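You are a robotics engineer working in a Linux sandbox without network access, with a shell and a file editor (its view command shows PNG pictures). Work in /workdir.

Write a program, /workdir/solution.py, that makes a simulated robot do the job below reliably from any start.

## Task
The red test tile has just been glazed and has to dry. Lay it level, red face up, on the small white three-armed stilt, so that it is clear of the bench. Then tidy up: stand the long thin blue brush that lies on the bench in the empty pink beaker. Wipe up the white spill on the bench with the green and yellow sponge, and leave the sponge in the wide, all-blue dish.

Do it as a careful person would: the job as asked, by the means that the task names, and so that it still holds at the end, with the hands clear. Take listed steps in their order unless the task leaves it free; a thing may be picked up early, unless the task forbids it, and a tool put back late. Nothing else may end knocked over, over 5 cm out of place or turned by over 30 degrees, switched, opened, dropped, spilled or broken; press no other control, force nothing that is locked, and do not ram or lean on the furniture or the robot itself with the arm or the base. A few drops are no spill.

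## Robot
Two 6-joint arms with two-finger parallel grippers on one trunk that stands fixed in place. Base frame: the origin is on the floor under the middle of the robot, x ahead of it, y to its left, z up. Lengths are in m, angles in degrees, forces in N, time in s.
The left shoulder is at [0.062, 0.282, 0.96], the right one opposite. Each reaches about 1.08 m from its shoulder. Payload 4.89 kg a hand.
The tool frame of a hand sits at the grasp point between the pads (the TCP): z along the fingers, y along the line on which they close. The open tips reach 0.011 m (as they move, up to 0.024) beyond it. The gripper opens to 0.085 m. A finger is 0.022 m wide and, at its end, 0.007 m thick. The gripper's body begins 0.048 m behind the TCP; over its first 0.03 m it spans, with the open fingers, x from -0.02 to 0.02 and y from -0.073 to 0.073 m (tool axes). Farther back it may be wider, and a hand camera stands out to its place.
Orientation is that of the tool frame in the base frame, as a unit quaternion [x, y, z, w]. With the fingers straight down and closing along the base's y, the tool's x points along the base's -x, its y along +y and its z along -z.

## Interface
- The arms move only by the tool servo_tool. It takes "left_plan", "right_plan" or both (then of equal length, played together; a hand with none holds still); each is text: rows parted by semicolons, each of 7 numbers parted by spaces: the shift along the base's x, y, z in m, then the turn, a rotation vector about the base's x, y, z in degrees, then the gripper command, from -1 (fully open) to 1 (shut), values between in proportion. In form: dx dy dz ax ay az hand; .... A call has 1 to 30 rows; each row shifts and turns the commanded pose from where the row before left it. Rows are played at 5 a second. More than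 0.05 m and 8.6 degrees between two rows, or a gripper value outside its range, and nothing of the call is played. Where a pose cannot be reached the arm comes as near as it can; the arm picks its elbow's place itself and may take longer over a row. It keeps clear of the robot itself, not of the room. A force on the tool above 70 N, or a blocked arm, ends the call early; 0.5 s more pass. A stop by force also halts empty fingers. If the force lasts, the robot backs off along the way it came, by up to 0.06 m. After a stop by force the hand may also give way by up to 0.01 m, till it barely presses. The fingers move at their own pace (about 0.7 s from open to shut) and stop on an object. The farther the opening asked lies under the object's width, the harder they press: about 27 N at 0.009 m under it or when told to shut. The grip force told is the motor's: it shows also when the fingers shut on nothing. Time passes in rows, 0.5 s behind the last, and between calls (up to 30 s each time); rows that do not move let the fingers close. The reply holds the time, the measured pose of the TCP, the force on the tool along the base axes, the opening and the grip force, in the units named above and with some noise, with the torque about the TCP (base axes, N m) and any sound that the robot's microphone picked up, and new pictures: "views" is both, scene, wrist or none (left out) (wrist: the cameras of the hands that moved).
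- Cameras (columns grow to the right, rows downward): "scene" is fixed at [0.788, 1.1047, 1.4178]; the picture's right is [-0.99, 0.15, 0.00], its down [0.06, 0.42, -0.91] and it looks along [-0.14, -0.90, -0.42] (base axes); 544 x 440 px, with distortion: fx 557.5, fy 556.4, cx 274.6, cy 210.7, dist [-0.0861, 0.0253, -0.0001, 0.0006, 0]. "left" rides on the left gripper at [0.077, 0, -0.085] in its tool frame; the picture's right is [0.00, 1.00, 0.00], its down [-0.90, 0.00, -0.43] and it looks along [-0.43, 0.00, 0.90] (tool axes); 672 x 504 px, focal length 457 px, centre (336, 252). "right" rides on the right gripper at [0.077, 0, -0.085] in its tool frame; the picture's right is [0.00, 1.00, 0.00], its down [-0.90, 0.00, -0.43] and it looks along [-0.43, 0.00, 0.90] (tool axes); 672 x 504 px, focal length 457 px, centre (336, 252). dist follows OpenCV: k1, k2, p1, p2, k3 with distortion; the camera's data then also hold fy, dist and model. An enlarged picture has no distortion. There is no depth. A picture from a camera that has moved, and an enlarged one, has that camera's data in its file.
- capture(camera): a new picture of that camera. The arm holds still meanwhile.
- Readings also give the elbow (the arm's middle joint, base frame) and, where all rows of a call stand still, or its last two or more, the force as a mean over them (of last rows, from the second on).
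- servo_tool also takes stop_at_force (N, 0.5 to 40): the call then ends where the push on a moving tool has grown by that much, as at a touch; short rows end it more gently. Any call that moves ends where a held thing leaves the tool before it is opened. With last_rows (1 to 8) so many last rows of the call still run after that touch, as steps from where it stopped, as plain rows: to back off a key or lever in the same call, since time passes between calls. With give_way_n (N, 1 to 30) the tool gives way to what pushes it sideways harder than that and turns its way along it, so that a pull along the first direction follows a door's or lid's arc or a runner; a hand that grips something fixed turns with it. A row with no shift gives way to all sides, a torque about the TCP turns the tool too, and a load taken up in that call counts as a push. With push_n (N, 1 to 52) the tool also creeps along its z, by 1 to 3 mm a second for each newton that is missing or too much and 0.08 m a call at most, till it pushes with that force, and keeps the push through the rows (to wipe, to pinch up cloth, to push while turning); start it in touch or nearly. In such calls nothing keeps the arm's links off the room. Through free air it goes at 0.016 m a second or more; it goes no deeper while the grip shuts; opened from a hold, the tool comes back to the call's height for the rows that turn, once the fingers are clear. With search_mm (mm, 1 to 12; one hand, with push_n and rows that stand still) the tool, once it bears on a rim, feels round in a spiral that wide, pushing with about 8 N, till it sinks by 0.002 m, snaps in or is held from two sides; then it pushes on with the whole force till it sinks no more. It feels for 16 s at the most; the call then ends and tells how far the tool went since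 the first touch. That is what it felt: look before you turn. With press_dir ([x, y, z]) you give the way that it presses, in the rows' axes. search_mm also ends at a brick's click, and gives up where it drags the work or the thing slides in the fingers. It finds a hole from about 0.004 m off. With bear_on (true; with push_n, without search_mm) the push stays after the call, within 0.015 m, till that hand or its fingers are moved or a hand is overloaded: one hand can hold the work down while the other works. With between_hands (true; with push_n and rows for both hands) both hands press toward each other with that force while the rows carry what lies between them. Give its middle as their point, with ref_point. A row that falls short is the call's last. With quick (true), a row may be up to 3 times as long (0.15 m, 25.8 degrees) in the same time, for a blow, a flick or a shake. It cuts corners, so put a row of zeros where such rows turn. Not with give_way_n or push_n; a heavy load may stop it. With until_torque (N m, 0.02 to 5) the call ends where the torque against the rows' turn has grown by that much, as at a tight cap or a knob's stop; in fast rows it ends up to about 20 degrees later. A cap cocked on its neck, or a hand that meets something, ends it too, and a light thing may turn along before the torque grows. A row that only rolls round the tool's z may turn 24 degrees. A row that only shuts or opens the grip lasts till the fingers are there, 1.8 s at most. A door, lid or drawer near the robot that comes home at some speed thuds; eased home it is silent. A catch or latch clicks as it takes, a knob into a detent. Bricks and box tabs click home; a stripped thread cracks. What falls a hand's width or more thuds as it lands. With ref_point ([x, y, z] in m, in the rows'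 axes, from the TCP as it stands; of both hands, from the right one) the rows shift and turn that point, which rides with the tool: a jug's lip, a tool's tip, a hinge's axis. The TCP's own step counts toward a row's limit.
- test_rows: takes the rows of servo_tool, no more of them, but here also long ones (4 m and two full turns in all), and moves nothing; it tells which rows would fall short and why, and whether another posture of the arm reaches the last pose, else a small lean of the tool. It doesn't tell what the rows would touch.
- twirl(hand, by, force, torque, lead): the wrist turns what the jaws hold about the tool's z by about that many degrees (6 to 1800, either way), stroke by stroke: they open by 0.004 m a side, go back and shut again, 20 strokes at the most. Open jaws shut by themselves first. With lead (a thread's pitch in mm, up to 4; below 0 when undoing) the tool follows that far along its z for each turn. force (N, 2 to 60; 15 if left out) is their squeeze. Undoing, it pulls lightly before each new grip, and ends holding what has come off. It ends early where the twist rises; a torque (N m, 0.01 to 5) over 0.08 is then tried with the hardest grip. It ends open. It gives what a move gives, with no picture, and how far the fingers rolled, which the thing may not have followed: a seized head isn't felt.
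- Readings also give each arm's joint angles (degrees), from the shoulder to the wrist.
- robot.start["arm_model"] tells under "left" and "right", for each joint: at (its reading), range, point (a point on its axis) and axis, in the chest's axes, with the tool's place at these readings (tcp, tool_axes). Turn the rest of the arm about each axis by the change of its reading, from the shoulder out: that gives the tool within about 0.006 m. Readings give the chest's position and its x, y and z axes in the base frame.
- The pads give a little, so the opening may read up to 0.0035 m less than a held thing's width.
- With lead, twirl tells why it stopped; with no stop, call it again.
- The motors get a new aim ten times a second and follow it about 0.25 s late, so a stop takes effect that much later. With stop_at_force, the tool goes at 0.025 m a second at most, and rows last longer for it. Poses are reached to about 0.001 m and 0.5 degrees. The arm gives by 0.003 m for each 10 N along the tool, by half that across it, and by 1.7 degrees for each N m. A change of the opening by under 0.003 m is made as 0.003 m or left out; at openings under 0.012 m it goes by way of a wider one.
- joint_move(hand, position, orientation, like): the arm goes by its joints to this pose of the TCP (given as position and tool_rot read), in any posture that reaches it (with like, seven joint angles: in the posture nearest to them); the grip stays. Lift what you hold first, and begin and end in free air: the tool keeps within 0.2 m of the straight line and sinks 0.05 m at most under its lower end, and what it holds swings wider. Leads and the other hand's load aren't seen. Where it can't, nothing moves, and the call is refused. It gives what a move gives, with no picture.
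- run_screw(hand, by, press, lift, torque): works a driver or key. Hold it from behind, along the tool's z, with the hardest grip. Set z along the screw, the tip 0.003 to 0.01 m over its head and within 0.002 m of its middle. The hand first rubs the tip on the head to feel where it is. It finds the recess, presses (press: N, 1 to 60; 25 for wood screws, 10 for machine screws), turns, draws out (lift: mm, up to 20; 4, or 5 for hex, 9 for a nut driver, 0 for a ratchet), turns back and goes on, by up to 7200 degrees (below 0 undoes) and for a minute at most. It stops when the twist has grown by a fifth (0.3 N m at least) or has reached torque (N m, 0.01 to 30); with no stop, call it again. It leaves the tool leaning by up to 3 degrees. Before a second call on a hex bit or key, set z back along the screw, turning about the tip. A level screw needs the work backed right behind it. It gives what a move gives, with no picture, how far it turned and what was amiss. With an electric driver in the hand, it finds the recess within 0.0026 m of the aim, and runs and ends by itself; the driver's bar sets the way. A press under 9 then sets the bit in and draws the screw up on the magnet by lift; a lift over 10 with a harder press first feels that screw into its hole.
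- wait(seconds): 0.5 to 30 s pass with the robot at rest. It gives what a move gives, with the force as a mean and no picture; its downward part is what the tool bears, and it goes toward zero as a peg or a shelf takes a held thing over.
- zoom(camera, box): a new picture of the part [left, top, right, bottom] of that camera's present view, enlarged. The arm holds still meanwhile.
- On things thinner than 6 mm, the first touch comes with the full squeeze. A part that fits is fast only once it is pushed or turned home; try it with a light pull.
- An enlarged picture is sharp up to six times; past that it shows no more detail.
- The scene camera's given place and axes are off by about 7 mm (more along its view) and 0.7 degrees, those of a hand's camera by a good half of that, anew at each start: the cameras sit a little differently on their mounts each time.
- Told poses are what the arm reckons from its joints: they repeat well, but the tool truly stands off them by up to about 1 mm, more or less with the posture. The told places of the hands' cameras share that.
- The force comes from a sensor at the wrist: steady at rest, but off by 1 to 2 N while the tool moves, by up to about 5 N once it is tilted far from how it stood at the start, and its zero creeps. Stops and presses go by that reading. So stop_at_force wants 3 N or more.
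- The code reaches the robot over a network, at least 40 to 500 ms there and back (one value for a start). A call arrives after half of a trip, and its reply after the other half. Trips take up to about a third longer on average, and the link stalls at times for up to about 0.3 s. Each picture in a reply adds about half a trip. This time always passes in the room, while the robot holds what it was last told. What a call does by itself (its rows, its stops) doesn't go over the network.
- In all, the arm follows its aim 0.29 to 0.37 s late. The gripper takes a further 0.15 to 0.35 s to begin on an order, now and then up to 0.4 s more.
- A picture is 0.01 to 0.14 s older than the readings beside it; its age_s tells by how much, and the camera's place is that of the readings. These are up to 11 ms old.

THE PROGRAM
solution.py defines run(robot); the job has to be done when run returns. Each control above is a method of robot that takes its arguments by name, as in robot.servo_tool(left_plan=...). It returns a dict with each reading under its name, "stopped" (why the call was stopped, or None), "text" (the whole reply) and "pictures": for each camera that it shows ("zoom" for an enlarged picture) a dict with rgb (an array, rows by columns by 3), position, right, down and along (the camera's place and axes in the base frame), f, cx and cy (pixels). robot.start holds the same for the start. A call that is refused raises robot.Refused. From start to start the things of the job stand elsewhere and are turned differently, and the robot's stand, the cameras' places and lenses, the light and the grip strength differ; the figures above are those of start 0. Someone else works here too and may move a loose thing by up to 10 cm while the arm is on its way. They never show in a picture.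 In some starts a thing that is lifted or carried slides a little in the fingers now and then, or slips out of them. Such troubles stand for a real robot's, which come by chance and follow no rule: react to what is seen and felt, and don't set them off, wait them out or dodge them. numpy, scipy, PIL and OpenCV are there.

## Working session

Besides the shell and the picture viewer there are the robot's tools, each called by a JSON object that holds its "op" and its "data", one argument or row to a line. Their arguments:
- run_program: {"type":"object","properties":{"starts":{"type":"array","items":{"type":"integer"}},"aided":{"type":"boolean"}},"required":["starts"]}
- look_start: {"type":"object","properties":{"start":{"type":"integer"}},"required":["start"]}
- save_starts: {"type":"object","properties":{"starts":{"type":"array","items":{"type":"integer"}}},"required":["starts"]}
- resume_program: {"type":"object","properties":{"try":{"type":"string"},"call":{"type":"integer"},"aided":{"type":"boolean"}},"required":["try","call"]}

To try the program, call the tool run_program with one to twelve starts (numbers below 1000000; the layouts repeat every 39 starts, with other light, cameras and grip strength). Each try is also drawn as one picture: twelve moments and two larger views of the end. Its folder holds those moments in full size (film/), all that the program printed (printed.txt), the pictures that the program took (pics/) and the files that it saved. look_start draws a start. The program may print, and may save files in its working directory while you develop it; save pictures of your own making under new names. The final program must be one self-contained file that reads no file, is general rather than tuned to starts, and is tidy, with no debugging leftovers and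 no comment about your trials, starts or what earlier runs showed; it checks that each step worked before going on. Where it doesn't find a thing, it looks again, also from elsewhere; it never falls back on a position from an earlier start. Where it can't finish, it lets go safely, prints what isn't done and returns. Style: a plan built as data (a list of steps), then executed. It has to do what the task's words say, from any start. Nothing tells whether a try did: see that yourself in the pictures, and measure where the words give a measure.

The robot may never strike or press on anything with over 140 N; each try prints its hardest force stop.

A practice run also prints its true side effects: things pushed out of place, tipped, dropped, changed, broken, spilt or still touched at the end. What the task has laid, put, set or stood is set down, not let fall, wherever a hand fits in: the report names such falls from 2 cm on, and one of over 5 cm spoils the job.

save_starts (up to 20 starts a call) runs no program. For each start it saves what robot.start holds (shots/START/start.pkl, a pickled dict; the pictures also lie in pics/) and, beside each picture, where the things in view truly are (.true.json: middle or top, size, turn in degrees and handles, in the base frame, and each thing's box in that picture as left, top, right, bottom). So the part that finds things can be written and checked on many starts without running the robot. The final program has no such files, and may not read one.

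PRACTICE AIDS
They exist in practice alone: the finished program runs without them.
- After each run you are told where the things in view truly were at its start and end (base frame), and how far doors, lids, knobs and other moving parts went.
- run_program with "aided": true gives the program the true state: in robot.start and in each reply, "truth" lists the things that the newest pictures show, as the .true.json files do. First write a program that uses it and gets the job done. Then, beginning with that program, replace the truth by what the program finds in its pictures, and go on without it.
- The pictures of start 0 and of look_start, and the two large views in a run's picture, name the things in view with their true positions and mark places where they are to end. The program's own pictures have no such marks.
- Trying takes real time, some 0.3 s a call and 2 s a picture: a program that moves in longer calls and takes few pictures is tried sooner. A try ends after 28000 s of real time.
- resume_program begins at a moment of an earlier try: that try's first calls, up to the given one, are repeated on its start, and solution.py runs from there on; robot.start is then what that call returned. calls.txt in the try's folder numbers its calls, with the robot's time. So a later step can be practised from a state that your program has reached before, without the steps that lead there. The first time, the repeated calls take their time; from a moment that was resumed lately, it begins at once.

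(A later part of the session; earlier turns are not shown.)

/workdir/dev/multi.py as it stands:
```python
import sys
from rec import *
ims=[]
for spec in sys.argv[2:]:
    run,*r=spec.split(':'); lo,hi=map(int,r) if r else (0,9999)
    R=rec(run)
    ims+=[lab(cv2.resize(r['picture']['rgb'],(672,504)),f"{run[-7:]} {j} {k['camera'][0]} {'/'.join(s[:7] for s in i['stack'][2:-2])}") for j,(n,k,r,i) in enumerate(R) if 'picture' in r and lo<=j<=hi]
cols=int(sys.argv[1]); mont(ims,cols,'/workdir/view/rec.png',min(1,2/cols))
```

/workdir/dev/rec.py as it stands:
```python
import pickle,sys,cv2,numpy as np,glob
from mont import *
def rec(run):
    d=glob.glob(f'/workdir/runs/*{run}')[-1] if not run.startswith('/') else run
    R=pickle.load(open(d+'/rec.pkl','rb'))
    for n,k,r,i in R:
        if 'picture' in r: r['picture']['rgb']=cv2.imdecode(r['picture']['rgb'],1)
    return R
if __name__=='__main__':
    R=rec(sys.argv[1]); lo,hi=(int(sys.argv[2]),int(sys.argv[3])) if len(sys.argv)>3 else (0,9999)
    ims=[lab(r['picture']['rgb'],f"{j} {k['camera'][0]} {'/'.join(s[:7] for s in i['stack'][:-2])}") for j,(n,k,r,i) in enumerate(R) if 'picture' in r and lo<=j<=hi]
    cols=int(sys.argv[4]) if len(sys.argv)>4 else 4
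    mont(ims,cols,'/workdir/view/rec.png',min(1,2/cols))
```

{"op": "run_program", "data": {
  "starts": [27,66,105,144,183,222,28,67,106,145,184,223],
  "aided": true
}}

```text
start 27: the program ran to its end; ended at 129 s after 67 calls; force stops 0; side effects: clay sponge was laid on the spill, not wiped over it; picture: runs/025_start27/film.png
truly, at the start (base frame, m): glaze test tile middle [0.659, 0.106, 0.884], turned 66.0 degrees; kiln stilt middle [0.806, 0.301, 0.884], turned -178.0 degrees; underglaze brush middle [0.916, 0.269, 0.884], turned 75.0 degrees; bisque beaker middle [0.727, 0.402, 0.932], turned 58.0 degrees; sponge middle [1.027, 0.073, 0.896]; stoneware dish middle [0.834, -0.326, 0.895], turned -89.0 degrees; powdered enamel plaque middle [0.689, 0.28, 0.882], turned -80.0 degrees; underglaze pan middle [0.719, -0.28, 0.89], turned -90.0 degrees
truly, at the end (base frame, m): glaze test tile middle [0.659, 0.106, 0.884], turned 66.0 degrees; kiln stilt middle [0.806, 0.301, 0.884], turned -178.0 degrees; underglaze brush middle [0.916, 0.269, 0.884], turned 75.0 degrees; bisque beaker middle [0.727, 0.402, 0.932], turned 58.0 degrees; sponge middle [1.024, 0.072, 0.896]; stoneware dish middle [0.834, -0.326, 0.895], turned -89.0 degrees; tile press ram middle [1.015, 0.2, 1.009], slid to -0.0 (shut 0.0, open 0.06); tile press lever middle [0.993, 0.158, 1.233], turned to -0.0 degrees (shut 0.0, open 70.0); clay extruder lever middle [1.001, -0.122, 1.328], turned to -0.0 degrees (shut 0.0, open 70.0); powdered enamel plaque middle [0.689, 0.28, 0.882], turned -80.0 degrees; clay bench cloths drawer middle [0.756, 0.221, 0.76], slid to 0.0 (shut 0.0, open 0.317); banding wheel top middle [1.02, 0.47, 0.96], turned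 to -0.0 degrees (shut 0.0, open 360.0); clay slug middle [0.63, -0.45, 0.902], turned -90.0 degrees; banding wheel middle [1.02, 0.47, 0.915], turned -90.0 degrees; underglaze pan middle [0.719, -0.28, 0.89], turned -90.0 degrees
truly, parts that move: tile press ram slides from 0 (shut) to 60 (open) mm: -0 at the start, -0 to -0 on the way, -0 at the end; clay extruder ram slides from 0 (shut) to 75 (open) mm: -0 at the start, -0 to -0 on the way, -0 at the end; tile press lever turns from 0 (shut) to 70 (open) degrees: -0 at the start, -0 to -0 on the way, -0 at the end; clay bench cloths drawer slides from 0 (shut) to 317 (open) mm: 0 at the start, 0 to 0 on the way, 0 at the end; clay bench stamps drawer slides from 0 (shut) to 317 (open) mm: 0 at the start, 0 to 0 on the way, 0 at the end; clay bench tools drawer slides from 0 (shut) to 317 (open) mm: 0 at the start, 0 to 0 on the way, 0 at the end; banding wheel top turns from 0 (shut) to 360 (open) degrees: -0 at the start, -0 to -0 on the way, -0 at the end; clay extruder lever turns from 0 (shut) to 70 (open) degrees: -0 at the start, -0 to -0 on the way, -0 at the end

start 66: the program ran to its end; ended at 154 s after 72 calls; force stops 0; side effects: clay sponge was laid on the spill, not wiped over it; picture: runs/025_start66/film.png
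truly, at the start (base frame, m): glaze test tile middle [0.659, 0.106, 0.884], turned 66.0 degrees; kiln stilt middle [0.806, 0.301, 0.884], turned -178.0 degrees; underglaze brush middle [0.916, 0.269, 0.884], turned 75.0 degrees; bisque beaker middle [0.727, 0.402, 0.932], turned 58.0 degrees; sponge middle [1.027, 0.073, 0.896]; stoneware dish middle [0.834, -0.326, 0.895], turned -89.0 degrees; powdered enamel plaque middle [0.689, 0.28, 0.882], turned -80.0 degrees; underglaze pan middle [0.719, -0.28, 0.89], turned -90.0 degrees
truly, at the end (base frame, m): glaze test tile middle [0.659, 0.106, 0.884], turned 66.0 degrees; kiln stilt middle [0.806, 0.301, 0.884], turned -178.0 degrees; underglaze brush middle [0.916, 0.269, 0.884], turned 75.0 degrees; bisque beaker middle [0.727, 0.402, 0.932], turned 58.0 degrees; sponge middle [1.029, 0.07, 0.897]; stoneware dish middle [0.834, -0.326, 0.895], turned -89.0 degrees; tile press ram middle [1.015, 0.2, 1.009], slid to -0.0 (shut 0.0, open 0.06); clay extruder ram middle [1.01, -0.08, 1.156], slid to -0.0 (shut 0.0, open 0.075); tile press lever middle [0.993, 0.158, 1.233], turned to -0.0 degrees (shut 0.0, open 70.0); clay bench cloths drawer middle [0.756, 0.221, 0.76], slid to 0.0 (shut 0.0, open 0.317); powdered enamel plaque middle [0.689, 0.28, 0.882], turned -80.0 degrees; clay extruder lever middle [1.001, -0.122, 1.328], turned to -0.0 degrees (shut 0.0, open 70.0); banding wheel top middle [1.02, 0.47, 0.96], turned to -0.0 degrees (shut 0.0, open 360.0); clay bench stamps drawer middle [0.756, -0.221, 0.76], slid to 0.0 (shut 0.0, open 0.317); banding wheel middle [1.02, 0.47, 0.915], turned -90.0 degrees; clay slug middle [0.63, -0.45, 0.902], turned -90.0 degrees
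truly, parts that move: tile press ram slides from 0 (shut) to 60 (open) mm: -0 at the start, -0 to -0 on the way, -0 at the end; clay extruder ram slides from 0 (shut) to 75 (open) mm: -0 at the start, -0 to -0 on the way, -0 at the end; tile press lever turns from 0 (shut) to 70 (open) degrees: -0 at the start, -0 to -0 on the way, -0 at the end; clay bench cloths drawer slides from 0 (shut) to 317 (open) mm: 0 at the start, 0 to 0 on the way, 0 at the end; clay bench tools drawer slides from 0 (shut) to 317 (open) mm: 0 at the start, 0 to 0 on the way, 0 at the end; clay bench stamps drawer slides from 0 (shut) to 317 (open) mm: 0 at the start, 0 to 0 on the way, 0 at the end; banding wheel top turns from 0 (shut) to 360 (open) degrees: -0 at the start, -0 to -0 on the way, -0 at the end; clay extruder lever turns from 0 (shut) to 70 (open) degrees: -0 at the start, -0 to -0 on the way, -0 at the end

start 105: the program ran to its end; ended at 17 s after 7 calls; force stops 0; side effects: clay sponge is still touched; clay sponge was laid on the spill, not wiped over it; picture: runs/025_start105/film.png
truly, at the start (base frame, m): glaze test tile middle [0.659, 0.106, 0.884], turned 66.0 degrees; kiln stilt middle [0.806, 0.301, 0.884], turned -178.0 degrees; underglaze brush middle [0.916, 0.269, 0.884], turned 75.0 degrees; bisque beaker middle [0.727, 0.402, 0.932], turned 58.0 degrees; sponge middle [1.027, 0.073, 0.896]; stoneware dish middle [0.834, -0.326, 0.895], turned -89.0 degrees
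truly, at the end (base frame, m): glaze test tile middle [0.659, 0.106, 0.884], turned 66.0 degrees; kiln stilt middle [0.806, 0.301, 0.884], turned -178.0 degrees; underglaze brush middle [0.916, 0.269, 0.884], turned 75.0 degrees; bisque beaker middle [0.727, 0.402, 0.932], turned 58.0 degrees; sponge middle [1.03, 0.072, 0.896]; stoneware dish middle [0.834, -0.326, 0.895], turned -89.0 degrees; clay extruder ram middle [1.01, -0.08, 1.156], slid to -0.0 (shut 0.0, open 0.075); clay bench cloths drawer middle [0.756, 0.221, 0.76], slid to 0.0 (shut 0.0, open 0.317); tile press lever middle [0.993, 0.158, 1.233], turned to -0.0 degrees (shut 0.0, open 70.0); powdered enamel plaque middle [0.689, 0.28, 0.882], turned -80.0 degrees; clay bench tools drawer middle [0.756, 0.221, 0.65], slid to 0.0 (shut 0.0, open 0.317); clay bench stamps drawer middle [0.756, -0.221, 0.76], slid to 0.0 (shut 0.0, open 0.317); banding wheel middle [1.02, 0.47, 0.915], turned -90.0 degrees; banding wheel top middle [1.02, 0.47, 0.96], turned to -0.0 degrees (shut 0.0, open 360.0); clay slug middle [0.63, -0.45, 0.902], turned -90.0 degrees; underglaze pan middle [0.719, -0.28, 0.89], turned -90.0 degrees
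truly, parts that move: tile press ram slides from 0 (shut) to 60 (open) mm: -0 at the start, -0 to -0 on the way, -0 at the end; clay extruder ram slides from 0 (shut) to 75 (open) mm: -0 at the start, -0 to -0 on the way, -0 at the end; tile press lever turns from 0 (shut) to 70 (open) degrees: -0 at the start, -0 to -0 on the way, -0 at the end; clay bench cloths drawer slides from 0 (shut) to 317 (open) mm: 0 at the start, 0 to 0 on the way, 0 at the end; clay bench stamps drawer slides from 0 (shut) to 317 (open) mm: 0 at the start, 0 to 0 on the way, 0 at the end; clay bench tools drawer slides from 0 (shut) to 317 (open) mm: 0 at the start, 0 to 0 on the way, 0 at the end; banding wheel top turns from 0 (shut) to 360 (open) degrees: -0 at the start, -0 to -0 on the way, -0 at the end; clay extruder lever turns from 0 (shut) to 70 (open) degrees: -0 at the start, -0 to -0 on the way, -0 at the end
<run_path>.Trouble: a move was refused (row 1 steps farther than a row can; nothing moved)

start 144: the program ran to its end; ended at 157 s after 74 calls; force stops 0; side effects: clay sponge was laid on the spill, not wiped over it; picture: runs/025_start144/film.png
truly, at the start (base frame, m): glaze test tile middle [0.659, 0.106, 0.884], turned 66.0 degrees; kiln stilt middle [0.806, 0.301, 0.884], turned -178.0 degrees; underglaze brush middle [0.916, 0.269, 0.884], turned 75.0 degrees; bisque beaker middle [0.727, 0.402, 0.932], turned 58.0 degrees; sponge middle [1.027, 0.073, 0.896]; stoneware dish middle [0.834, -0.326, 0.895], turned -89.0 degrees; powdered enamel plaque middle [0.689, 0.28, 0.882], turned -80.0 degrees; underglaze pan middle [0.719, -0.28, 0.89], turned -90.0 degrees
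truly, at the end (base frame, m): glaze test tile middle [0.659, 0.106, 0.884], turned 66.0 degrees; kiln stilt middle [0.806, 0.301, 0.884], turned -178.0 degrees; underglaze brush middle [0.916, 0.269, 0.884], turned 75.0 degrees; bisque beaker middle [0.727, 0.402, 0.932], turned 58.0 degrees; sponge middle [1.027, 0.07, 0.896]; stoneware dish middle [0.834, -0.326, 0.895], turned -89.0 degrees; tile press ram middle [1.015, 0.2, 1.009], slid to -0.0 (shut 0.0, open 0.06); clay extruder ram middle [1.01, -0.08, 1.156], slid to -0.0 (shut 0.0, open 0.075); tile press lever middle [0.993, 0.158, 1.233], turned to -0.0 degrees (shut 0.0, open 70.0); clay bench cloths drawer middle [0.756, 0.221, 0.76], slid to 0.0 (shut 0.0, open 0.317); powdered enamel plaque middle [0.689, 0.28, 0.882], turned -80.0 degrees; clay extruder lever middle [1.001, -0.122, 1.328], turned to -0.0 degrees (shut 0.0, open 70.0); banding wheel top middle [1.02, 0.47, 0.96], turned to -0.0 degrees (shut 0.0, open 360.0); banding wheel middle [1.02, 0.47, 0.915], turned -90.0 degrees; clay slug middle [0.63, -0.45, 0.902], turned -90.0 degrees; clay bench tools drawer middle [0.756, 0.221, 0.65], slid to 0.0 (shut 0.0, open 0.317)
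truly, parts that move: tile press ram slides from 0 (shut) to 60 (open) mm: -0 at the start, -0 to -0 on the way, -0 at the end; clay extruder ram slides from 0 (shut) to 75 (open) mm: -0 at the start, -0 to -0 on the way, -0 at the end; tile press lever turns from 0 (shut) to 70 (open) degrees: -0 at the start, -0 to -0 on the way, -0 at the end; clay bench cloths drawer slides from 0 (shut) to 317 (open) mm: 0 at the start, 0 to 0 on the way, 0 at the end; clay bench stamps drawer slides from 0 (shut) to 317 (open) mm: 0 at the start, 0 to 0 on the way, 0 at the end; clay bench tools drawer slides from 0 (shut) to 317 (open) mm: 0 at the start, 0 to 0 on the way, 0 at the end; banding wheel top turns from 0 (shut) to 360 (open) degrees: -0 at the start, -0 to -0 on the way, -0 at the end; clay extruder lever turns from 0 (shut) to 70 (open) degrees: -0 at the start, -0 to -0 on the way, -0 at the end

start 183: the program ran to its end; ended at 175 s after 74 calls; force stops 0; side effects: clay sponge was laid on the spill, not wiped over it; picture: runs/025_start183/film.png
truly, at the start (base frame, m): glaze test tile middle [0.659, 0.106, 0.884], turned 66.0 degrees; kiln stilt middle [0.806, 0.301, 0.884], turned -178.0 degrees; underglaze brush middle [0.916, 0.269, 0.884], turned 75.0 degrees; bisque beaker middle [0.727, 0.402, 0.932], turned 58.0 degrees; sponge middle [1.027, 0.073, 0.896]; stoneware dish middle [0.834, -0.326, 0.895], turned -89.0 degrees
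truly, at the end (base frame, m): glaze test tile middle [0.659, 0.106, 0.884], turned 66.0 degrees; kiln stilt middle [0.806, 0.301, 0.884], turned -178.0 degrees; underglaze brush middle [0.916, 0.269, 0.884], turned 75.0 degrees; bisque beaker middle [0.727, 0.402, 0.932], turned 58.0 degrees; sponge middle [1.03, 0.073, 0.902]; stoneware dish middle [0.834, -0.326, 0.895], turned -89.0 degrees; tile press ram middle [1.015, 0.2, 1.009], slid to -0.0 (shut 0.0, open 0.06); clay extruder ram middle [1.01, -0.08, 1.156], slid to -0.0 (shut 0.0, open 0.075); tile press lever middle [0.993, 0.158, 1.233], turned to -0.0 degrees (shut 0.0, open 70.0); clay bench cloths drawer middle [0.756, 0.221, 0.76], slid to 0.0 (shut 0.0, open 0.317); powdered enamel plaque middle [0.689, 0.28, 0.882], turned -80.0 degrees; clay extruder lever middle [1.001, -0.122, 1.328], turned to -0.0 degrees (shut 0.0, open 70.0); banding wheel top middle [1.02, 0.47, 0.96], turned to -0.0 degrees (shut 0.0, open 360.0); banding wheel middle [1.02, 0.47, 0.915], turned -90.0 degrees; clay bench stamps drawer middle [0.756, -0.221, 0.76], slid to 0.0 (shut 0.0, open 0.317); clay slug middle [0.63, -0.45, 0.902], turned -90.0 degrees
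truly, parts that move: tile press ram slides from 0 (shut) to 60 (open) mm: -0 at the start, -0 to -0 on the way, -0 at the end; clay extruder ram slides from 0 (shut) to 75 (open) mm: -0 at the start, -0 to -0 on the way, -0 at the end; tile press lever turns from 0 (shut) to 70 (open) degrees: -0 at the start, -0 to -0 on the way, -0 at the end; clay bench cloths drawer slides from 0 (shut) to 317 (open) mm: 0 at the start, 0 to 0 on the way, 0 at the end; clay bench stamps drawer slides from 0 (shut) to 317 (open) mm: 0 at the start, 0 to 0 on the way, 0 at the end; clay bench tools drawer slides from 0 (shut) to 317 (open) mm: 0 at the start, 0 to 0 on the way, 0 at the end; banding wheel top turns from 0 (shut) to 360 (open) degrees: -0 at the start, -0 to -0 on the way, -0 at the end; clay extruder lever turns from 0 (shut) to 70 (open) degrees: -0 at the start, -0 to -0 on the way, -0 at the end

start 222: the program ran to its end; ended at 18 s after 7 calls; force stops 0; side effects: clay sponge is still touched; clay sponge was laid on the spill, not wiped over it; picture: runs/025_start222/film.png
truly, at the start (base frame, m): glaze test tile middle [0.659, 0.106, 0.884], turned 66.0 degrees; kiln stilt middle [0.806, 0.301, 0.884], turned -178.0 degrees; underglaze brush middle [0.916, 0.269, 0.884], turned 75.0 degrees; bisque beaker middle [0.727, 0.402, 0.932], turned 58.0 degrees; sponge middle [1.027, 0.073, 0.896]; stoneware dish middle [0.834, -0.326, 0.895], turned -89.0 degrees; powdered enamel plaque middle [0.689, 0.28, 0.882], turned -80.0 degrees
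truly, at the end (base frame, m): glaze test tile middle [0.659, 0.106, 0.884], turned 66.0 degrees; kiln stilt middle [0.806, 0.301, 0.884], turned -178.0 degrees; underglaze brush middle [0.916, 0.269, 0.884], turned 75.0 degrees; bisque beaker middle [0.727, 0.402, 0.932], turned 58.0 degrees; sponge middle [1.03, 0.072, 0.896]; stoneware dish middle [0.834, -0.326, 0.895], turned -89.0 degrees; tile press ram middle [1.015, 0.2, 1.009], slid to -0.0 (shut 0.0, open 0.06); clay extruder ram middle [1.01, -0.08, 1.156], slid to -0.0 (shut 0.0, open 0.075); clay bench cloths drawer middle [0.756, 0.221, 0.76], slid to 0.0 (shut 0.0, open 0.317); tile press lever middle [0.993, 0.158, 1.233], turned to -0.0 degrees (shut 0.0, open 70.0); powdered enamel plaque middle [0.689, 0.28, 0.882], turned -80.0 degrees; clay bench tools drawer middle [0.756, 0.221, 0.65], slid to 0.0 (shut 0.0, open 0.317); clay bench stamps drawer middle [0.756, -0.221, 0.76], slid to 0.0 (shut 0.0, open 0.317); banding wheel middle [1.02, 0.47, 0.915], turned -90.0 degrees; banding wheel top middle [1.02, 0.47, 0.96], turned to -0.0 degrees (shut 0.0, open 360.0); clay slug middle [0.63, -0.45, 0.902], turned -90.0 degrees
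truly, parts that move: tile press ram slides from 0 (shut) to 60 (open) mm: -0 at the start, -0 to -0 on the way, -0 at the end; clay extruder ram slides from 0 (shut) to 75 (open) mm: -0 at the start, -0 to -0 on the way, -0 at the end; tile press lever turns from 0 (shut) to 70 (open) degrees: -0 at the start, -0 to -0 on the way, -0 at the end; clay bench cloths drawer slides from 0 (shut) to 317 (open) mm: 0 at the start, 0 to 0 on the way, 0 at the end; clay bench stamps drawer slides from 0 (shut) to 317 (open) mm: 0 at the start, 0 to 0 on the way, 0 at the end; clay bench tools drawer slides from 0 (shut) to 317 (open) mm: 0 at the start, 0 to 0 on the way, 0 at the end; banding wheel top turns from 0 (shut) to 360 (open) degrees: -0 at the start, -0 to -0 on the way, -0 at the end
<run_path>.Trouble: a move was refused (row 1 steps farther than a row can; nothing moved)

start 28: the program ran to its end; ended at 144 s after 65 calls; force stops 0; side effects: clay sponge was laid on the spill, not wiped over it; picture: runs/025_start28/film.png
truly, at the start (base frame, m): glaze test tile middle [0.415, -0.012, 0.884], turned -159.0 degrees; kiln stilt middle [0.344, 0.071, 0.884], turned 77.0 degrees; underglaze brush middle [0.548, 0.124, 0.884], turned 69.0 degrees; bisque beaker middle [0.452, 0.448, 0.932], turned 86.0 degrees; sponge middle [0.852, -0.023, 0.896]; stoneware dish middle [0.62, -0.34, 0.895], turned 5.0 degrees; tile press lever middle [0.743, 0.058, 1.233], turned to -0.0 degrees (shut 0.0, open 70.0); clay extruder ram middle [0.76, -0.18, 1.156], slid to -0.0 (shut 0.0, open 0.075); powdered enamel plaque middle [0.45, 0.18, 0.882], turned -80.0 degrees; tile press ram middle [0.765, 0.1, 1.009], slid to -0.0 (shut 0.0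, open 0.06); underglaze pan middle [0.48, -0.38, 0.89], turned -90.0 degrees
truly, at the end (base frame, m): glaze test tile middle [0.415, -0.012, 0.884], turned -159.0 degrees; kiln stilt middle [0.344, 0.071, 0.884], turned 77.0 degrees; underglaze brush middle [0.548, 0.124, 0.884], turned 69.0 degrees; bisque beaker middle [0.452, 0.448, 0.932], turned 86.0 degrees; sponge middle [0.841, -0.022, 0.896]; stoneware dish middle [0.62, -0.34, 0.895], turned 5.0 degrees; tile press ram middle [0.765, 0.1, 1.009], slid to -0.0 (shut 0.0, open 0.06); tile press lever middle [0.743, 0.058, 1.233], turned to -0.0 degrees (shut 0.0, open 70.0); clay extruder lever middle [0.751, -0.222, 1.328], turned to -0.0 degrees (shut 0.0, open 70.0); clay slug middle [0.38, -0.55, 0.902], turned -90.0 degrees; underglaze pan middle [0.48, -0.38, 0.89], turned -90.0 degrees; clay scrap middle [0.45, -0.65, 0.907], turned -90.0 degrees; banding wheel top middle [0.77, 0.37, 0.96], turned to -0.0 degrees (shut 0.0, open 360.0); powdered enamel plaque middle [0.45, 0.18, 0.882], turned -80.0 degrees; clay bench cloths drawer middle [0.506, 0.121, 0.76], slid to 0.0 (shut 0.0, open 0.317); banding wheel middle [0.77, 0.37, 0.915], turned -90.0 degrees
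truly, parts that move: tile press lever turns from 0 (shut) to 70 (open) degrees: -0 at the start, -0 to -0 on the way, -0 at the end; clay extruder ram slides from 0 (shut) to 75 (open) mm: -0 at the start, -0 to -0 on the way, -0 at the end; tile press ram slides from 0 (shut) to 60 (open) mm: -0 at the start, -0 to -0 on the way, -0 at the end; clay bench cloths drawer slides from 0 (shut) to 317 (open) mm: 0 at the start, 0 to 0 on the way, 0 at the end; banding wheel top turns from 0 (shut) to 360 (open) degrees: -0 at the start, -0 to -0 on the way, -0 at the end; clay bench tools drawer slides from 0 (shut) to 317 (open) mm: 0 at the start, 0 to 0 on the way, 0 at the end; clay bench stamps drawer slides from 0 (shut) to 317 (open) mm: 0 at the start, 0 to 0 on the way, 0 at the end; clay extruder lever turns from 0 (shut) to 70 (open) degrees: -0 at the start, -0 to -0 on the way, -0 at the end

start 67: the program ran to its end; ended at 183 s after 72 calls; force stops 0; side effects: clay sponge was laid on the spill, not wiped over it; picture: runs/025_start67/film.png
truly, at the start (base frame, m): glaze test tile middle [0.415, -0.012, 0.884], turned -159.0 degrees; kiln stilt middle [0.344, 0.071, 0.884], turned 77.0 degrees; underglaze brush middle [0.548, 0.124, 0.884], turned 69.0 degrees; bisque beaker middle [0.452, 0.448, 0.932], turned 86.0 degrees; sponge middle [0.852, -0.023, 0.896]; stoneware dish middle [0.62, -0.34, 0.895], turned 5.0 degrees; clay extruder ram middle [0.76, -0.18, 1.156], slid to -0.0 (shut 0.0, open 0.075); clay extruder lever middle [0.751, -0.222, 1.328], turned to -0.0 degrees (shut 0.0, open 70.0); tile press lever middle [0.743, 0.058, 1.233], turned to -0.0 degrees (shut 0.0, open 70.0); underglaze pan middle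 [0.48, -0.38, 0.89], turned -90.0 degrees; powdered enamel plaque middle [0.45, 0.18, 0.882], turned -80.0 degrees; tile press ram middle [0.765, 0.1, 1.009], slid to -0.0 (shut 0.0, open 0.06)
truly, at the end (base frame, m): glaze test tile middle [0.415, -0.012, 0.884], turned -159.0 degrees; kiln stilt middle [0.344, 0.071, 0.884], turned 77.0 degrees; underglaze brush middle [0.548, 0.124, 0.884], turned 69.0 degrees; bisque beaker middle [0.452, 0.448, 0.932], turned 86.0 degrees; sponge middle [0.842, -0.022, 0.896]; stoneware dish middle [0.62, -0.34, 0.895], turned 5.0 degrees; tile press ram middle [0.765, 0.1, 1.009], slid to -0.0 (shut 0.0, open 0.06); tile press lever middle [0.743, 0.058, 1.233], turned to -0.0 degrees (shut 0.0, open 70.0); clay extruder ram middle [0.76, -0.18, 1.156], slid to -0.0 (shut 0.0, open 0.075); clay extruder lever middle [0.751, -0.222, 1.328], turned to -0.0 degrees (shut 0.0, open 70.0); clay slug middle [0.38, -0.55, 0.902], turned -90.0 degrees; powdered enamel plaque middle [0.45, 0.18, 0.882], turned -80.0 degrees; underglaze pan middle [0.48, -0.38, 0.89], turned -90.0 degrees; clay scrap middle [0.45, -0.65, 0.907], turned -90.0 degrees; banding wheel top middle [0.77, 0.37, 0.96], turned to -0.0 degrees (shut 0.0, open 360.0); banding wheel middle [0.77, 0.37, 0.915], turned -90.0 degrees
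truly, parts that move: clay extruder ram slides from 0 (shut) to 75 (open) mm: -0 at the start, -0 to -0 on the way, -0 at the end; clay extruder lever turns from 0 (shut) to 70 (open) degrees: -0 at the start, -0 to -0 on the way, -0 at the end; tile press lever turns from 0 (shut) to 70 (open) degrees: -0 at the start, -0 to -0 on the way, -0 at the end; tile press ram slides from 0 (shut) to 60 (open) mm: -0 at the start, -0 to -0 on the way, -0 at the end; clay bench cloths drawer slides from 0 (shut) to 317 (open) mm: 0 at the start, 0 to 0 on the way, 0 at the end; banding wheel top turns from 0 (shut) to 360 (open) degrees: -0 at the start, -0 to -0 on the way, -0 at the end; clay bench tools drawer slides from 0 (shut) to 317 (open) mm: 0 at the start, 0 to 0 on the way, 0 at the end

start 106: the program ran to its end; ended at 172 s after 76 calls; force stops 0; side effects: clay sponge tipped; clay sponge was laid on the spill, not wiped over it; picture: runs/025_start106/film.png
truly, at the start (base frame, m): glaze test tile middle [0.415, -0.012, 0.884], turned -159.0 degrees; kiln stilt middle [0.344, 0.071, 0.884], turned 77.0 degrees; underglaze brush middle [0.548, 0.124, 0.884], turned 69.0 degrees; bisque beaker middle [0.452, 0.448, 0.932], turned 86.0 degrees; sponge middle [0.852, -0.023, 0.896]; stoneware dish middle [0.62, -0.34, 0.895], turned 4.0 degrees; clay extruder lever middle [0.751, -0.222, 1.328], turned to -0.0 degrees (shut 0.0, open 70.0); clay extruder ram middle [0.76, -0.18, 1.156], slid to -0.0 (shut 0.0, open 0.075); tile press lever middle [0.743, 0.058, 1.233], turned to -0.0 degrees (shut 0.0, open 70.0); powdered enamel plaque middle [0.45, 0.18, 0.882], turned -80.0 degrees; underglaze pan middle [0.48, -0.38,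 0.89], turned -90.0 degrees
truly, at the end (base frame, m): glaze test tile middle [0.415, -0.012, 0.884], turned -159.0 degrees; kiln stilt middle [0.344, 0.071, 0.884], turned 77.0 degrees; underglaze brush middle [0.548, 0.124, 0.884], turned 69.0 degrees; bisque beaker middle [0.452, 0.448, 0.932], turned 86.0 degrees; sponge middle [0.767, -0.009, 0.933]; stoneware dish middle [0.62, -0.34, 0.895], turned 4.0 degrees; tile press ram middle [0.765, 0.1, 1.009], slid to -0.0 (shut 0.0, open 0.06); clay extruder ram middle [0.76, -0.18, 1.156], slid to -0.0 (shut 0.0, open 0.075); tile press lever middle [0.743, 0.058, 1.233], turned to -0.0 degrees (shut 0.0, open 70.0); clay extruder lever middle [0.751, -0.222, 1.328], turned to -0.0 degrees (shut 0.0, open 70.0); clay slug middle [0.38, -0.55, 0.902], turned -90.0 degrees; underglaze pan middle [0.48, -0.38, 0.89], turned -90.0 degrees; clay scrap middle [0.45, -0.65, 0.907], turned -90.0 degrees; banding wheel top middle [0.77, 0.37, 0.96], turned to -0.0 degrees (shut 0.0, open 360.0); powdered enamel plaque middle [0.45, 0.18, 0.882], turned -80.0 degrees; banding wheel middle [0.77, 0.37, 0.915], turned -90.0 degrees
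truly, parts that move: clay extruder lever turns from 0 (shut) to 70 (open) degrees: -0 at the start, -0 to -0 on the way, -0 at the end; clay extruder ram slides from 0 (shut) to 75 (open) mm: -0 at the start, -0 to -0 on the way, -0 at the end; tile press lever turns from 0 (shut) to 70 (open) degrees: -0 at the start, -0 to -0 on the way, -0 at the end; tile press ram slides from 0 (shut) to 60 (open) mm: -0 at the start, -0 to -0 on the way, -0 at the end; clay bench cloths drawer slides from 0 (shut) to 317 (open) mm: 0 at the start, 0 to 0 on the way, 0 at the end; banding wheel top turns from 0 (shut) to 360 (open) degrees: -0 at the start, -0 to -0 on the way, -0 at the end; clay bench tools drawer slides from 0 (shut) to 317 (open) mm: 0 at the start, 0 to 0 on the way, 0 at the end

start 145: the program ran to its end; ended at 154 s after 72 calls; force stops 0; side effects: clay sponge was laid on the spill, not wiped over it; picture: runs/025_start145/film.png
truly, at the start (base frame, m): glaze test tile middle [0.415, -0.012, 0.884], turned -159.0 degrees; kiln stilt middle [0.344, 0.071, 0.884], turned 77.0 degrees; underglaze brush middle [0.548, 0.124, 0.884], turned 69.0 degrees; bisque beaker middle [0.452, 0.448, 0.932], turned 86.0 degrees; sponge middle [0.852, -0.023, 0.896]; stoneware dish middle [0.62, -0.34, 0.895], turned 5.0 degrees; tile press lever middle [0.743, 0.058, 1.233], turned to -0.0 degrees (shut 0.0, open 70.0); powdered enamel plaque middle [0.45, 0.18, 0.882], turned -80.0 degrees; tile press ram middle [0.765, 0.1, 1.009], slid to -0.0 (shut 0.0, open 0.06); banding wheel top middle [0.77, 0.37, 0.96], turned to -0.0 degrees (shut 0.0, open 360.0); clay extruder lever middle [0.751, -0.222, 1.328], turned to -0.0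 degrees (shut 0.0, open 70.0); banding wheel middle [0.77, 0.37, 0.915], turned -90.0 degrees; clay extruder ram middle [0.76, -0.18, 1.156], slid to -0.0 (shut 0.0, open 0.075)
truly, at the end (base frame, m): glaze test tile middle [0.415, -0.012, 0.884], turned -159.0 degrees; kiln stilt middle [0.344, 0.071, 0.884], turned 77.0 degrees; underglaze brush middle [0.548, 0.124, 0.884], turned 69.0 degrees; bisque beaker middle [0.452, 0.448, 0.932], turned 86.0 degrees; sponge middle [0.841, -0.021, 0.896]; stoneware dish middle [0.62, -0.34, 0.895], turned 5.0 degrees; tile press ram middle [0.765, 0.1, 1.009], slid to -0.0 (shut 0.0, open 0.06); clay extruder ram middle [0.76, -0.18, 1.156], slid to -0.0 (shut 0.0, open 0.075); tile press lever middle [0.743, 0.058, 1.233], turned to -0.0 degrees (shut 0.0, open 70.0); clay extruder lever middle [0.751, -0.222, 1.328], turned to -0.0 degrees (shut 0.0, open 70.0); clay slug middle [0.38, -0.55, 0.902], turned -90.0 degrees; underglaze pan middle [0.48, -0.38, 0.89], turned -90.0 degrees; clay scrap middle [0.45, -0.65, 0.907], turned -90.0 degrees; powdered enamel plaque middle [0.45, 0.18, 0.882], turned -80.0 degrees; banding wheel top middle [0.77, 0.37, 0.96], turned to -0.0 degrees (shut 0.0, open 360.0); banding wheel middle [0.77, 0.37, 0.915], turned -90.0 degrees
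truly, parts that move: tile press lever turns from 0 (shut) to 70 (open) degrees: -0 at the start, -0 to -0 on the way, -0 at the end; tile press ram slides from 0 (shut) to 60 (open) mm: -0 at the start, -0 to -0 on the way, -0 at the end; banding wheel top turns from 0 (shut) to 360 (open) degrees: -0 at the start, -0 to -0 on the way, -0 at the end; clay extruder lever turns from 0 (shut) to 70 (open) degrees: -0 at the start, -0 to -0 on the way, -0 at the end; clay extruder ram slides from 0 (shut) to 75 (open) mm: -0 at the start, -0 to -0 on the way, -0 at the end; clay bench cloths drawer slides from 0 (shut) to 317 (open) mm: 0 at the start, 0 to 0 on the way, 0 at the end; clay bench tools drawer slides from 0 (shut) to 317 (open) mm: 0 at the start, 0 to 0 on the way, 0 at the end; clay bench stamps drawer slides from 0 (shut) to 317 (open) mm: 0 at the start, 0 to 0 on the way, 0 at the end

start 184: the program ran to its end; ended at 164 s after 67 calls; force stops 0; side effects: clay sponge was laid on the spill, not wiped over it; picture: runs/025_start184/film.png
truly, at the start (base frame, m): glaze test tile middle [0.415, -0.012, 0.884], turned -159.0 degrees; kiln stilt middle [0.344, 0.071, 0.884], turned 77.0 degrees; underglaze brush middle [0.548, 0.124, 0.884], turned 69.0 degrees; bisque beaker middle [0.452, 0.448, 0.932], turned 86.0 degrees; sponge middle [0.852, -0.023, 0.896]; stoneware dish middle [0.62, -0.34, 0.895], turned 5.0 degrees; tile press lever middle [0.743, 0.058, 1.233], turned to -0.0 degrees (shut 0.0, open 70.0); powdered enamel plaque middle [0.45, 0.18, 0.882], turned -80.0 degrees; tile press ram middle [0.765, 0.1, 1.009], slid to -0.0 (shut 0.0, open 0.06); banding wheel top middle [0.77, 0.37, 0.96],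 turned to -0.0 degrees (shut 0.0, open 360.0); clay extruder lever middle [0.751, -0.222, 1.328], turned to -0.0 degrees (shut 0.0, open 70.0); banding wheel middle [0.77, 0.37, 0.915], turned -90.0 degrees; clay extruder ram middle [0.76, -0.18, 1.156], slid to -0.0 (shut 0.0, open 0.075)
truly, at the end (base frame, m): glaze test tile middle [0.415, -0.012, 0.884], turned -159.0 degrees; kiln stilt middle [0.344, 0.071, 0.884], turned 77.0 degrees; underglaze brush middle [0.548, 0.124, 0.884], turned 69.0 degrees; bisque beaker middle [0.452, 0.448, 0.932], turned 86.0 degrees; sponge middle [0.849, -0.024, 0.896]; stoneware dish middle [0.62, -0.34, 0.895], turned 5.0 degrees; tile press ram middle [0.765, 0.1, 1.009], slid to -0.0 (shut 0.0, open 0.06); clay extruder ram middle [0.76, -0.18, 1.156], slid to -0.0 (shut 0.0, open 0.075); tile press lever middle [0.743, 0.058, 1.233], turned to -0.0 degrees (shut 0.0, open 70.0); clay slug middle [0.38, -0.55, 0.902], turned -90.0 degrees; underglaze pan middle [0.48, -0.38, 0.89], turned -90.0 degrees; clay scrap middle [0.45, -0.65, 0.907], turned -90.0 degrees; banding wheel top middle [0.77, 0.37, 0.96], turned to -0.0 degrees (shut 0.0, open 360.0); clay extruder lever middle [0.751, -0.222, 1.328], turned to -0.0 degrees (shut 0.0, open 70.0); powdered enamel plaque middle [0.45, 0.18, 0.882], turned -80.0 degrees; banding wheel middle [0.77, 0.37, 0.915], turned -90.0 degrees
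truly, parts that move: tile press lever turns from 0 (shut) to 70 (open) degrees: -0 at the start, -0 to -0 on the way, -0 at the end; tile press ram slides from 0 (shut) to 60 (open) mm: -0 at the start, -0 to -0 on the way, -0 at the end; banding wheel top turns from 0 (shut) to 360 (open) degrees: -0 at the start, -0 to -0 on the way, -0 at the end; clay extruder lever turns from 0 (shut) to 70 (open) degrees: -0 at the start, -0 to -0 on the way, -0 at the end; clay extruder ram slides from 0 (shut) to 75 (open) mm: -0 at the start, -0 to -0 on the way, -0 at the end; clay bench cloths drawer slides from 0 (shut) to 317 (open) mm: 0 at the start, 0 to 0 on the way, 0 at the end; clay bench tools drawer slides from 0 (shut) to 317 (open) mm: 0 at the start, 0 to 0 on the way, 0 at the end; clay bench stamps drawer slides from 0 (shut) to 317 (open) mm: 0 at the start, 0 to 0 on the way, 0 at the end

start 223: the program ran to its end; ended at 66 s after 29 calls; force stops 0; side effects: clay sponge was laid on the spill, not wiped over it; picture: runs/025_start223/film.png
truly, at the start (base frame, m): glaze test tile middle [0.415, -0.012, 0.884], turned -159.0 degrees; kiln stilt middle [0.344, 0.071, 0.884], turned 77.0 degrees; underglaze brush middle [0.548, 0.124, 0.884], turned 69.0 degrees; bisque beaker middle [0.452, 0.448, 0.932], turned 86.0 degrees; sponge middle [0.852, -0.023, 0.896]; stoneware dish middle [0.62, -0.34, 0.895], turned 5.0 degrees; tile press lever middle [0.743, 0.058, 1.233], turned to -0.0 degrees (shut 0.0, open 70.0); powdered enamel plaque middle [0.45, 0.18, 0.882], turned -80.0 degrees; tile press ram middle [0.765, 0.1, 1.009], slid to -0.0 (shut 0.0, open 0.06); clay extruder lever middle [0.751, -0.222, 1.328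], turned to -0.0 degrees (shut 0.0, open 70.0); clay extruder ram middle [0.76, -0.18, 1.156], slid to -0.0 (shut 0.0, open 0.075)
truly, at the end (base frame, m): glaze test tile middle [0.415, -0.012, 0.884], turned -159.0 degrees; kiln stilt middle [0.344, 0.071, 0.884], turned 77.0 degrees; underglaze brush middle [0.548, 0.124, 0.884], turned 69.0 degrees; bisque beaker middle [0.452, 0.448, 0.932], turned 86.0 degrees; sponge middle [0.833, -0.02, 0.896]; stoneware dish middle [0.62, -0.34, 0.895], turned 5.0 degrees; tile press ram middle [0.765, 0.1, 1.009], slid to -0.0 (shut 0.0, open 0.06); clay extruder ram middle [0.76, -0.18, 1.156], slid to -0.0 (shut 0.0, open 0.075); tile press lever middle [0.743, 0.058, 1.233], turned to -0.0 degrees (shut 0.0, open 70.0); clay slug middle [0.38, -0.55, 0.902], turned -90.0 degrees; clay extruder lever middle [0.751, -0.222, 1.328], turned to -0.0 degrees (shut 0.0, open 70.0); underglaze pan middle [0.48, -0.38, 0.89], turned -90.0 degrees; clay scrap middle [0.45, -0.65, 0.907], turned -90.0 degrees; banding wheel top middle [0.77, 0.37, 0.96], turned to -0.0 degrees (shut 0.0, open 360.0); banding wheel middle [0.77, 0.37, 0.915], turned -90.0 degrees; powdered enamel plaque middle [0.45, 0.18, 0.882], turned -80.0 degrees
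truly, parts that move: tile press lever turns from 0 (shut) to 70 (open) degrees: -0 at the start, -0 to -0 on the way, -0 at the end; tile press ram slides from 0 (shut) to 60 (open) mm: -0 at the start, -0 to -0 on the way, -0 at the end; clay extruder lever turns from 0 (shut) to 70 (open) degrees: -0 at the start, -0 to -0 on the way, -0 at the end; clay extruder ram slides from 0 (shut) to 75 (open) mm: -0 at the start, -0 to -0 on the way, -0 at the end; clay bench cloths drawer slides from 0 (shut) to 317 (open) mm: 0 at the start, 0 to 0 on the way, 0 at the end; banding wheel top turns from 0 (shut) to 360 (open) degrees: -0 at the start, -0 to -0 on the way, -0 at the end; clay bench tools drawer slides from 0 (shut) to 317 (open) mm: 0 at the start, 0 to 0 on the way, 0 at the end; clay bench stamps drawer slides from 0 (shut) to 317 (open) mm: 0 at the start, 0 to 0 on the way, 0 at the end
```

```bash
cd /workdir; for d in runs/025_start*; do echo -n "${d#*start}: "; grep -v -e '^  ' -e layout -e sight -e calls -e STOPPED -e locate -e Traceback $d/log.txt | sed -e 's/^\[[0-9]*\] //' -e 's/\.0\b//g' -e 's/, /,/g' | cut -c1-80 | tr '\n' '|' ; echo; done; cd dev; python multi.py 4 025_start66:0:40 025_start67:0:40 025_start223:0:40
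```

```text
105: V 0 135 0.012|Refused: row 1 steps farther than a row can; nothing moved||The above exception was the direct cause of the following exception:||<run_path>.Trouble: a move was refused (row 1 steps farther than a row can; noth||
106: V 1 45 0.014|45 20/31 8/32 11/31 14/23 19/20 9/8 1/0 ST|now sponge [0.154,0.156,22]|0 20/27 8/26 14/21 16/19 19/17 15/13 0/0 ST|now sponge [0.147,0.154,20.75]|45 18/18 5/18 12/18 16/17 21/16 24/14 3/6 |now sponge on edge [0.124,0.157,49]|FREE|
144: V 0 90 0.006|90 12/25 6/24 12/22 9/6 5/2 8/2 10/3 15/3 19/4 |now sponge [0.081,0.15,-138.595]|90 12/25 8/24 9/15 13/13 6/3 3/1 ST|now sponge [0.081,0.151,50.25]|90 12/29 8/24 10/17 7/7 10/7 1/2 ST|now sponge [0.083,0.148,52.25]|
145: V 0 90 0.006|90 15/20 5/20 10/16 9/7 3/0 |now sponge [0.15,0.155,-157.396]|90 22/22 6/21 13/22 12/24 12/10 3/2 ST|now sponge [0.148,0.162,20.25]|22 20/22 4/22 7/21 10/18 5/9 6/5 7/0 12/0 17/0 |now sponge [0.149,0.159,19.25]|
183: V 1 -90 0.012|-90 18/18 5/16 7/14 6/7 2/1 1/0 ST|now sponge [0.083,0.155,56]|-90 16/17 5/16 5/10 2/4 2/3 2/1 ST|now sponge [0.083,0.155,56.75]|-90 17/16 5/15 5/13 1/4 2/2 1/1 ST|now sponge [0.083,0.155,56]|
184: V 1 -45 0.014|-45 23/24 10/25 15/24 17/25 6/4 |now sponge [0.157,0.158,29.75]|-45 19/27 9/27 7/14 6/9 6/2 5/0 ST|now sponge [0.156,0.159,28]|-45 21/25 9/26 13/22 6/10 4/1 ST|now sponge [0.162,0.15,29.25]|FREE|
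222: V 0 135 0.02|Refused: row 1 steps farther than a row can; nothing moved||The above exception was the direct cause of the following exception:||<run_path>.Trouble: a move was refused (row 1 steps farther than a row can; noth||
223: V 0 90 0.02|90 23/9 3/9 10/7 8/3 7/1 10/1 15/1 20/2 12/5 ST|now sponge [0.14,0.156,12]|FREE|
27: V 0 45 0.012|45 18/17 5/14 9/12 10/8 0/1 ST|now sponge [0.086,0.152,50]|45 18/15 8/17 13/17 7/6 10/5 1/0 ST|now sponge [0.086,0.15,47.25]|45 17/18 9/16 12/13 13/13 15/8 1/0 ST|now sponge [0.083,0.152,46]|
28: V 0 45 0.012|45 15/19 5/19 10/15 3/1 ST|now sponge [0.163,0.152,-144.896]|45 15/20 13/20 13/18 6/36 5/0 |now sponge [0.151,0.157,23]|45 18/29 7/30 11/29 11/20 14/15 1/0 ST|now sponge [0.149,0.157,20]|
66: V 0 90 0.012|90 18/16 4/14 5/6 8/4 10/3 7/1 12/4 1/0 ST|now sponge [0.087,0.153,-130.845]|90 18/17 7/18 4/3 7/6 9/5 6/4 2/0 ST|now sponge [0.088,0.15,53.75]|22 16/14 7/16 9/15 9/7 4/1 2/0 ST|now sponge [0.088,0.146,53.5]|
67: V 0 90 0.012|90 15/19 6/17 10/12 5/1 10/2 9/0 14/1 1/0 ST|now sponge [0.156,0.157,20.75]|90 18/28 6/29 11/11 10/5 3/1 ST|now sponge [0.155,0.157,25.5]|45 18/31 10/32 11/23 10/13 14/11 1/0 ST|now sponge [0.152,0.157,21.25]|
```

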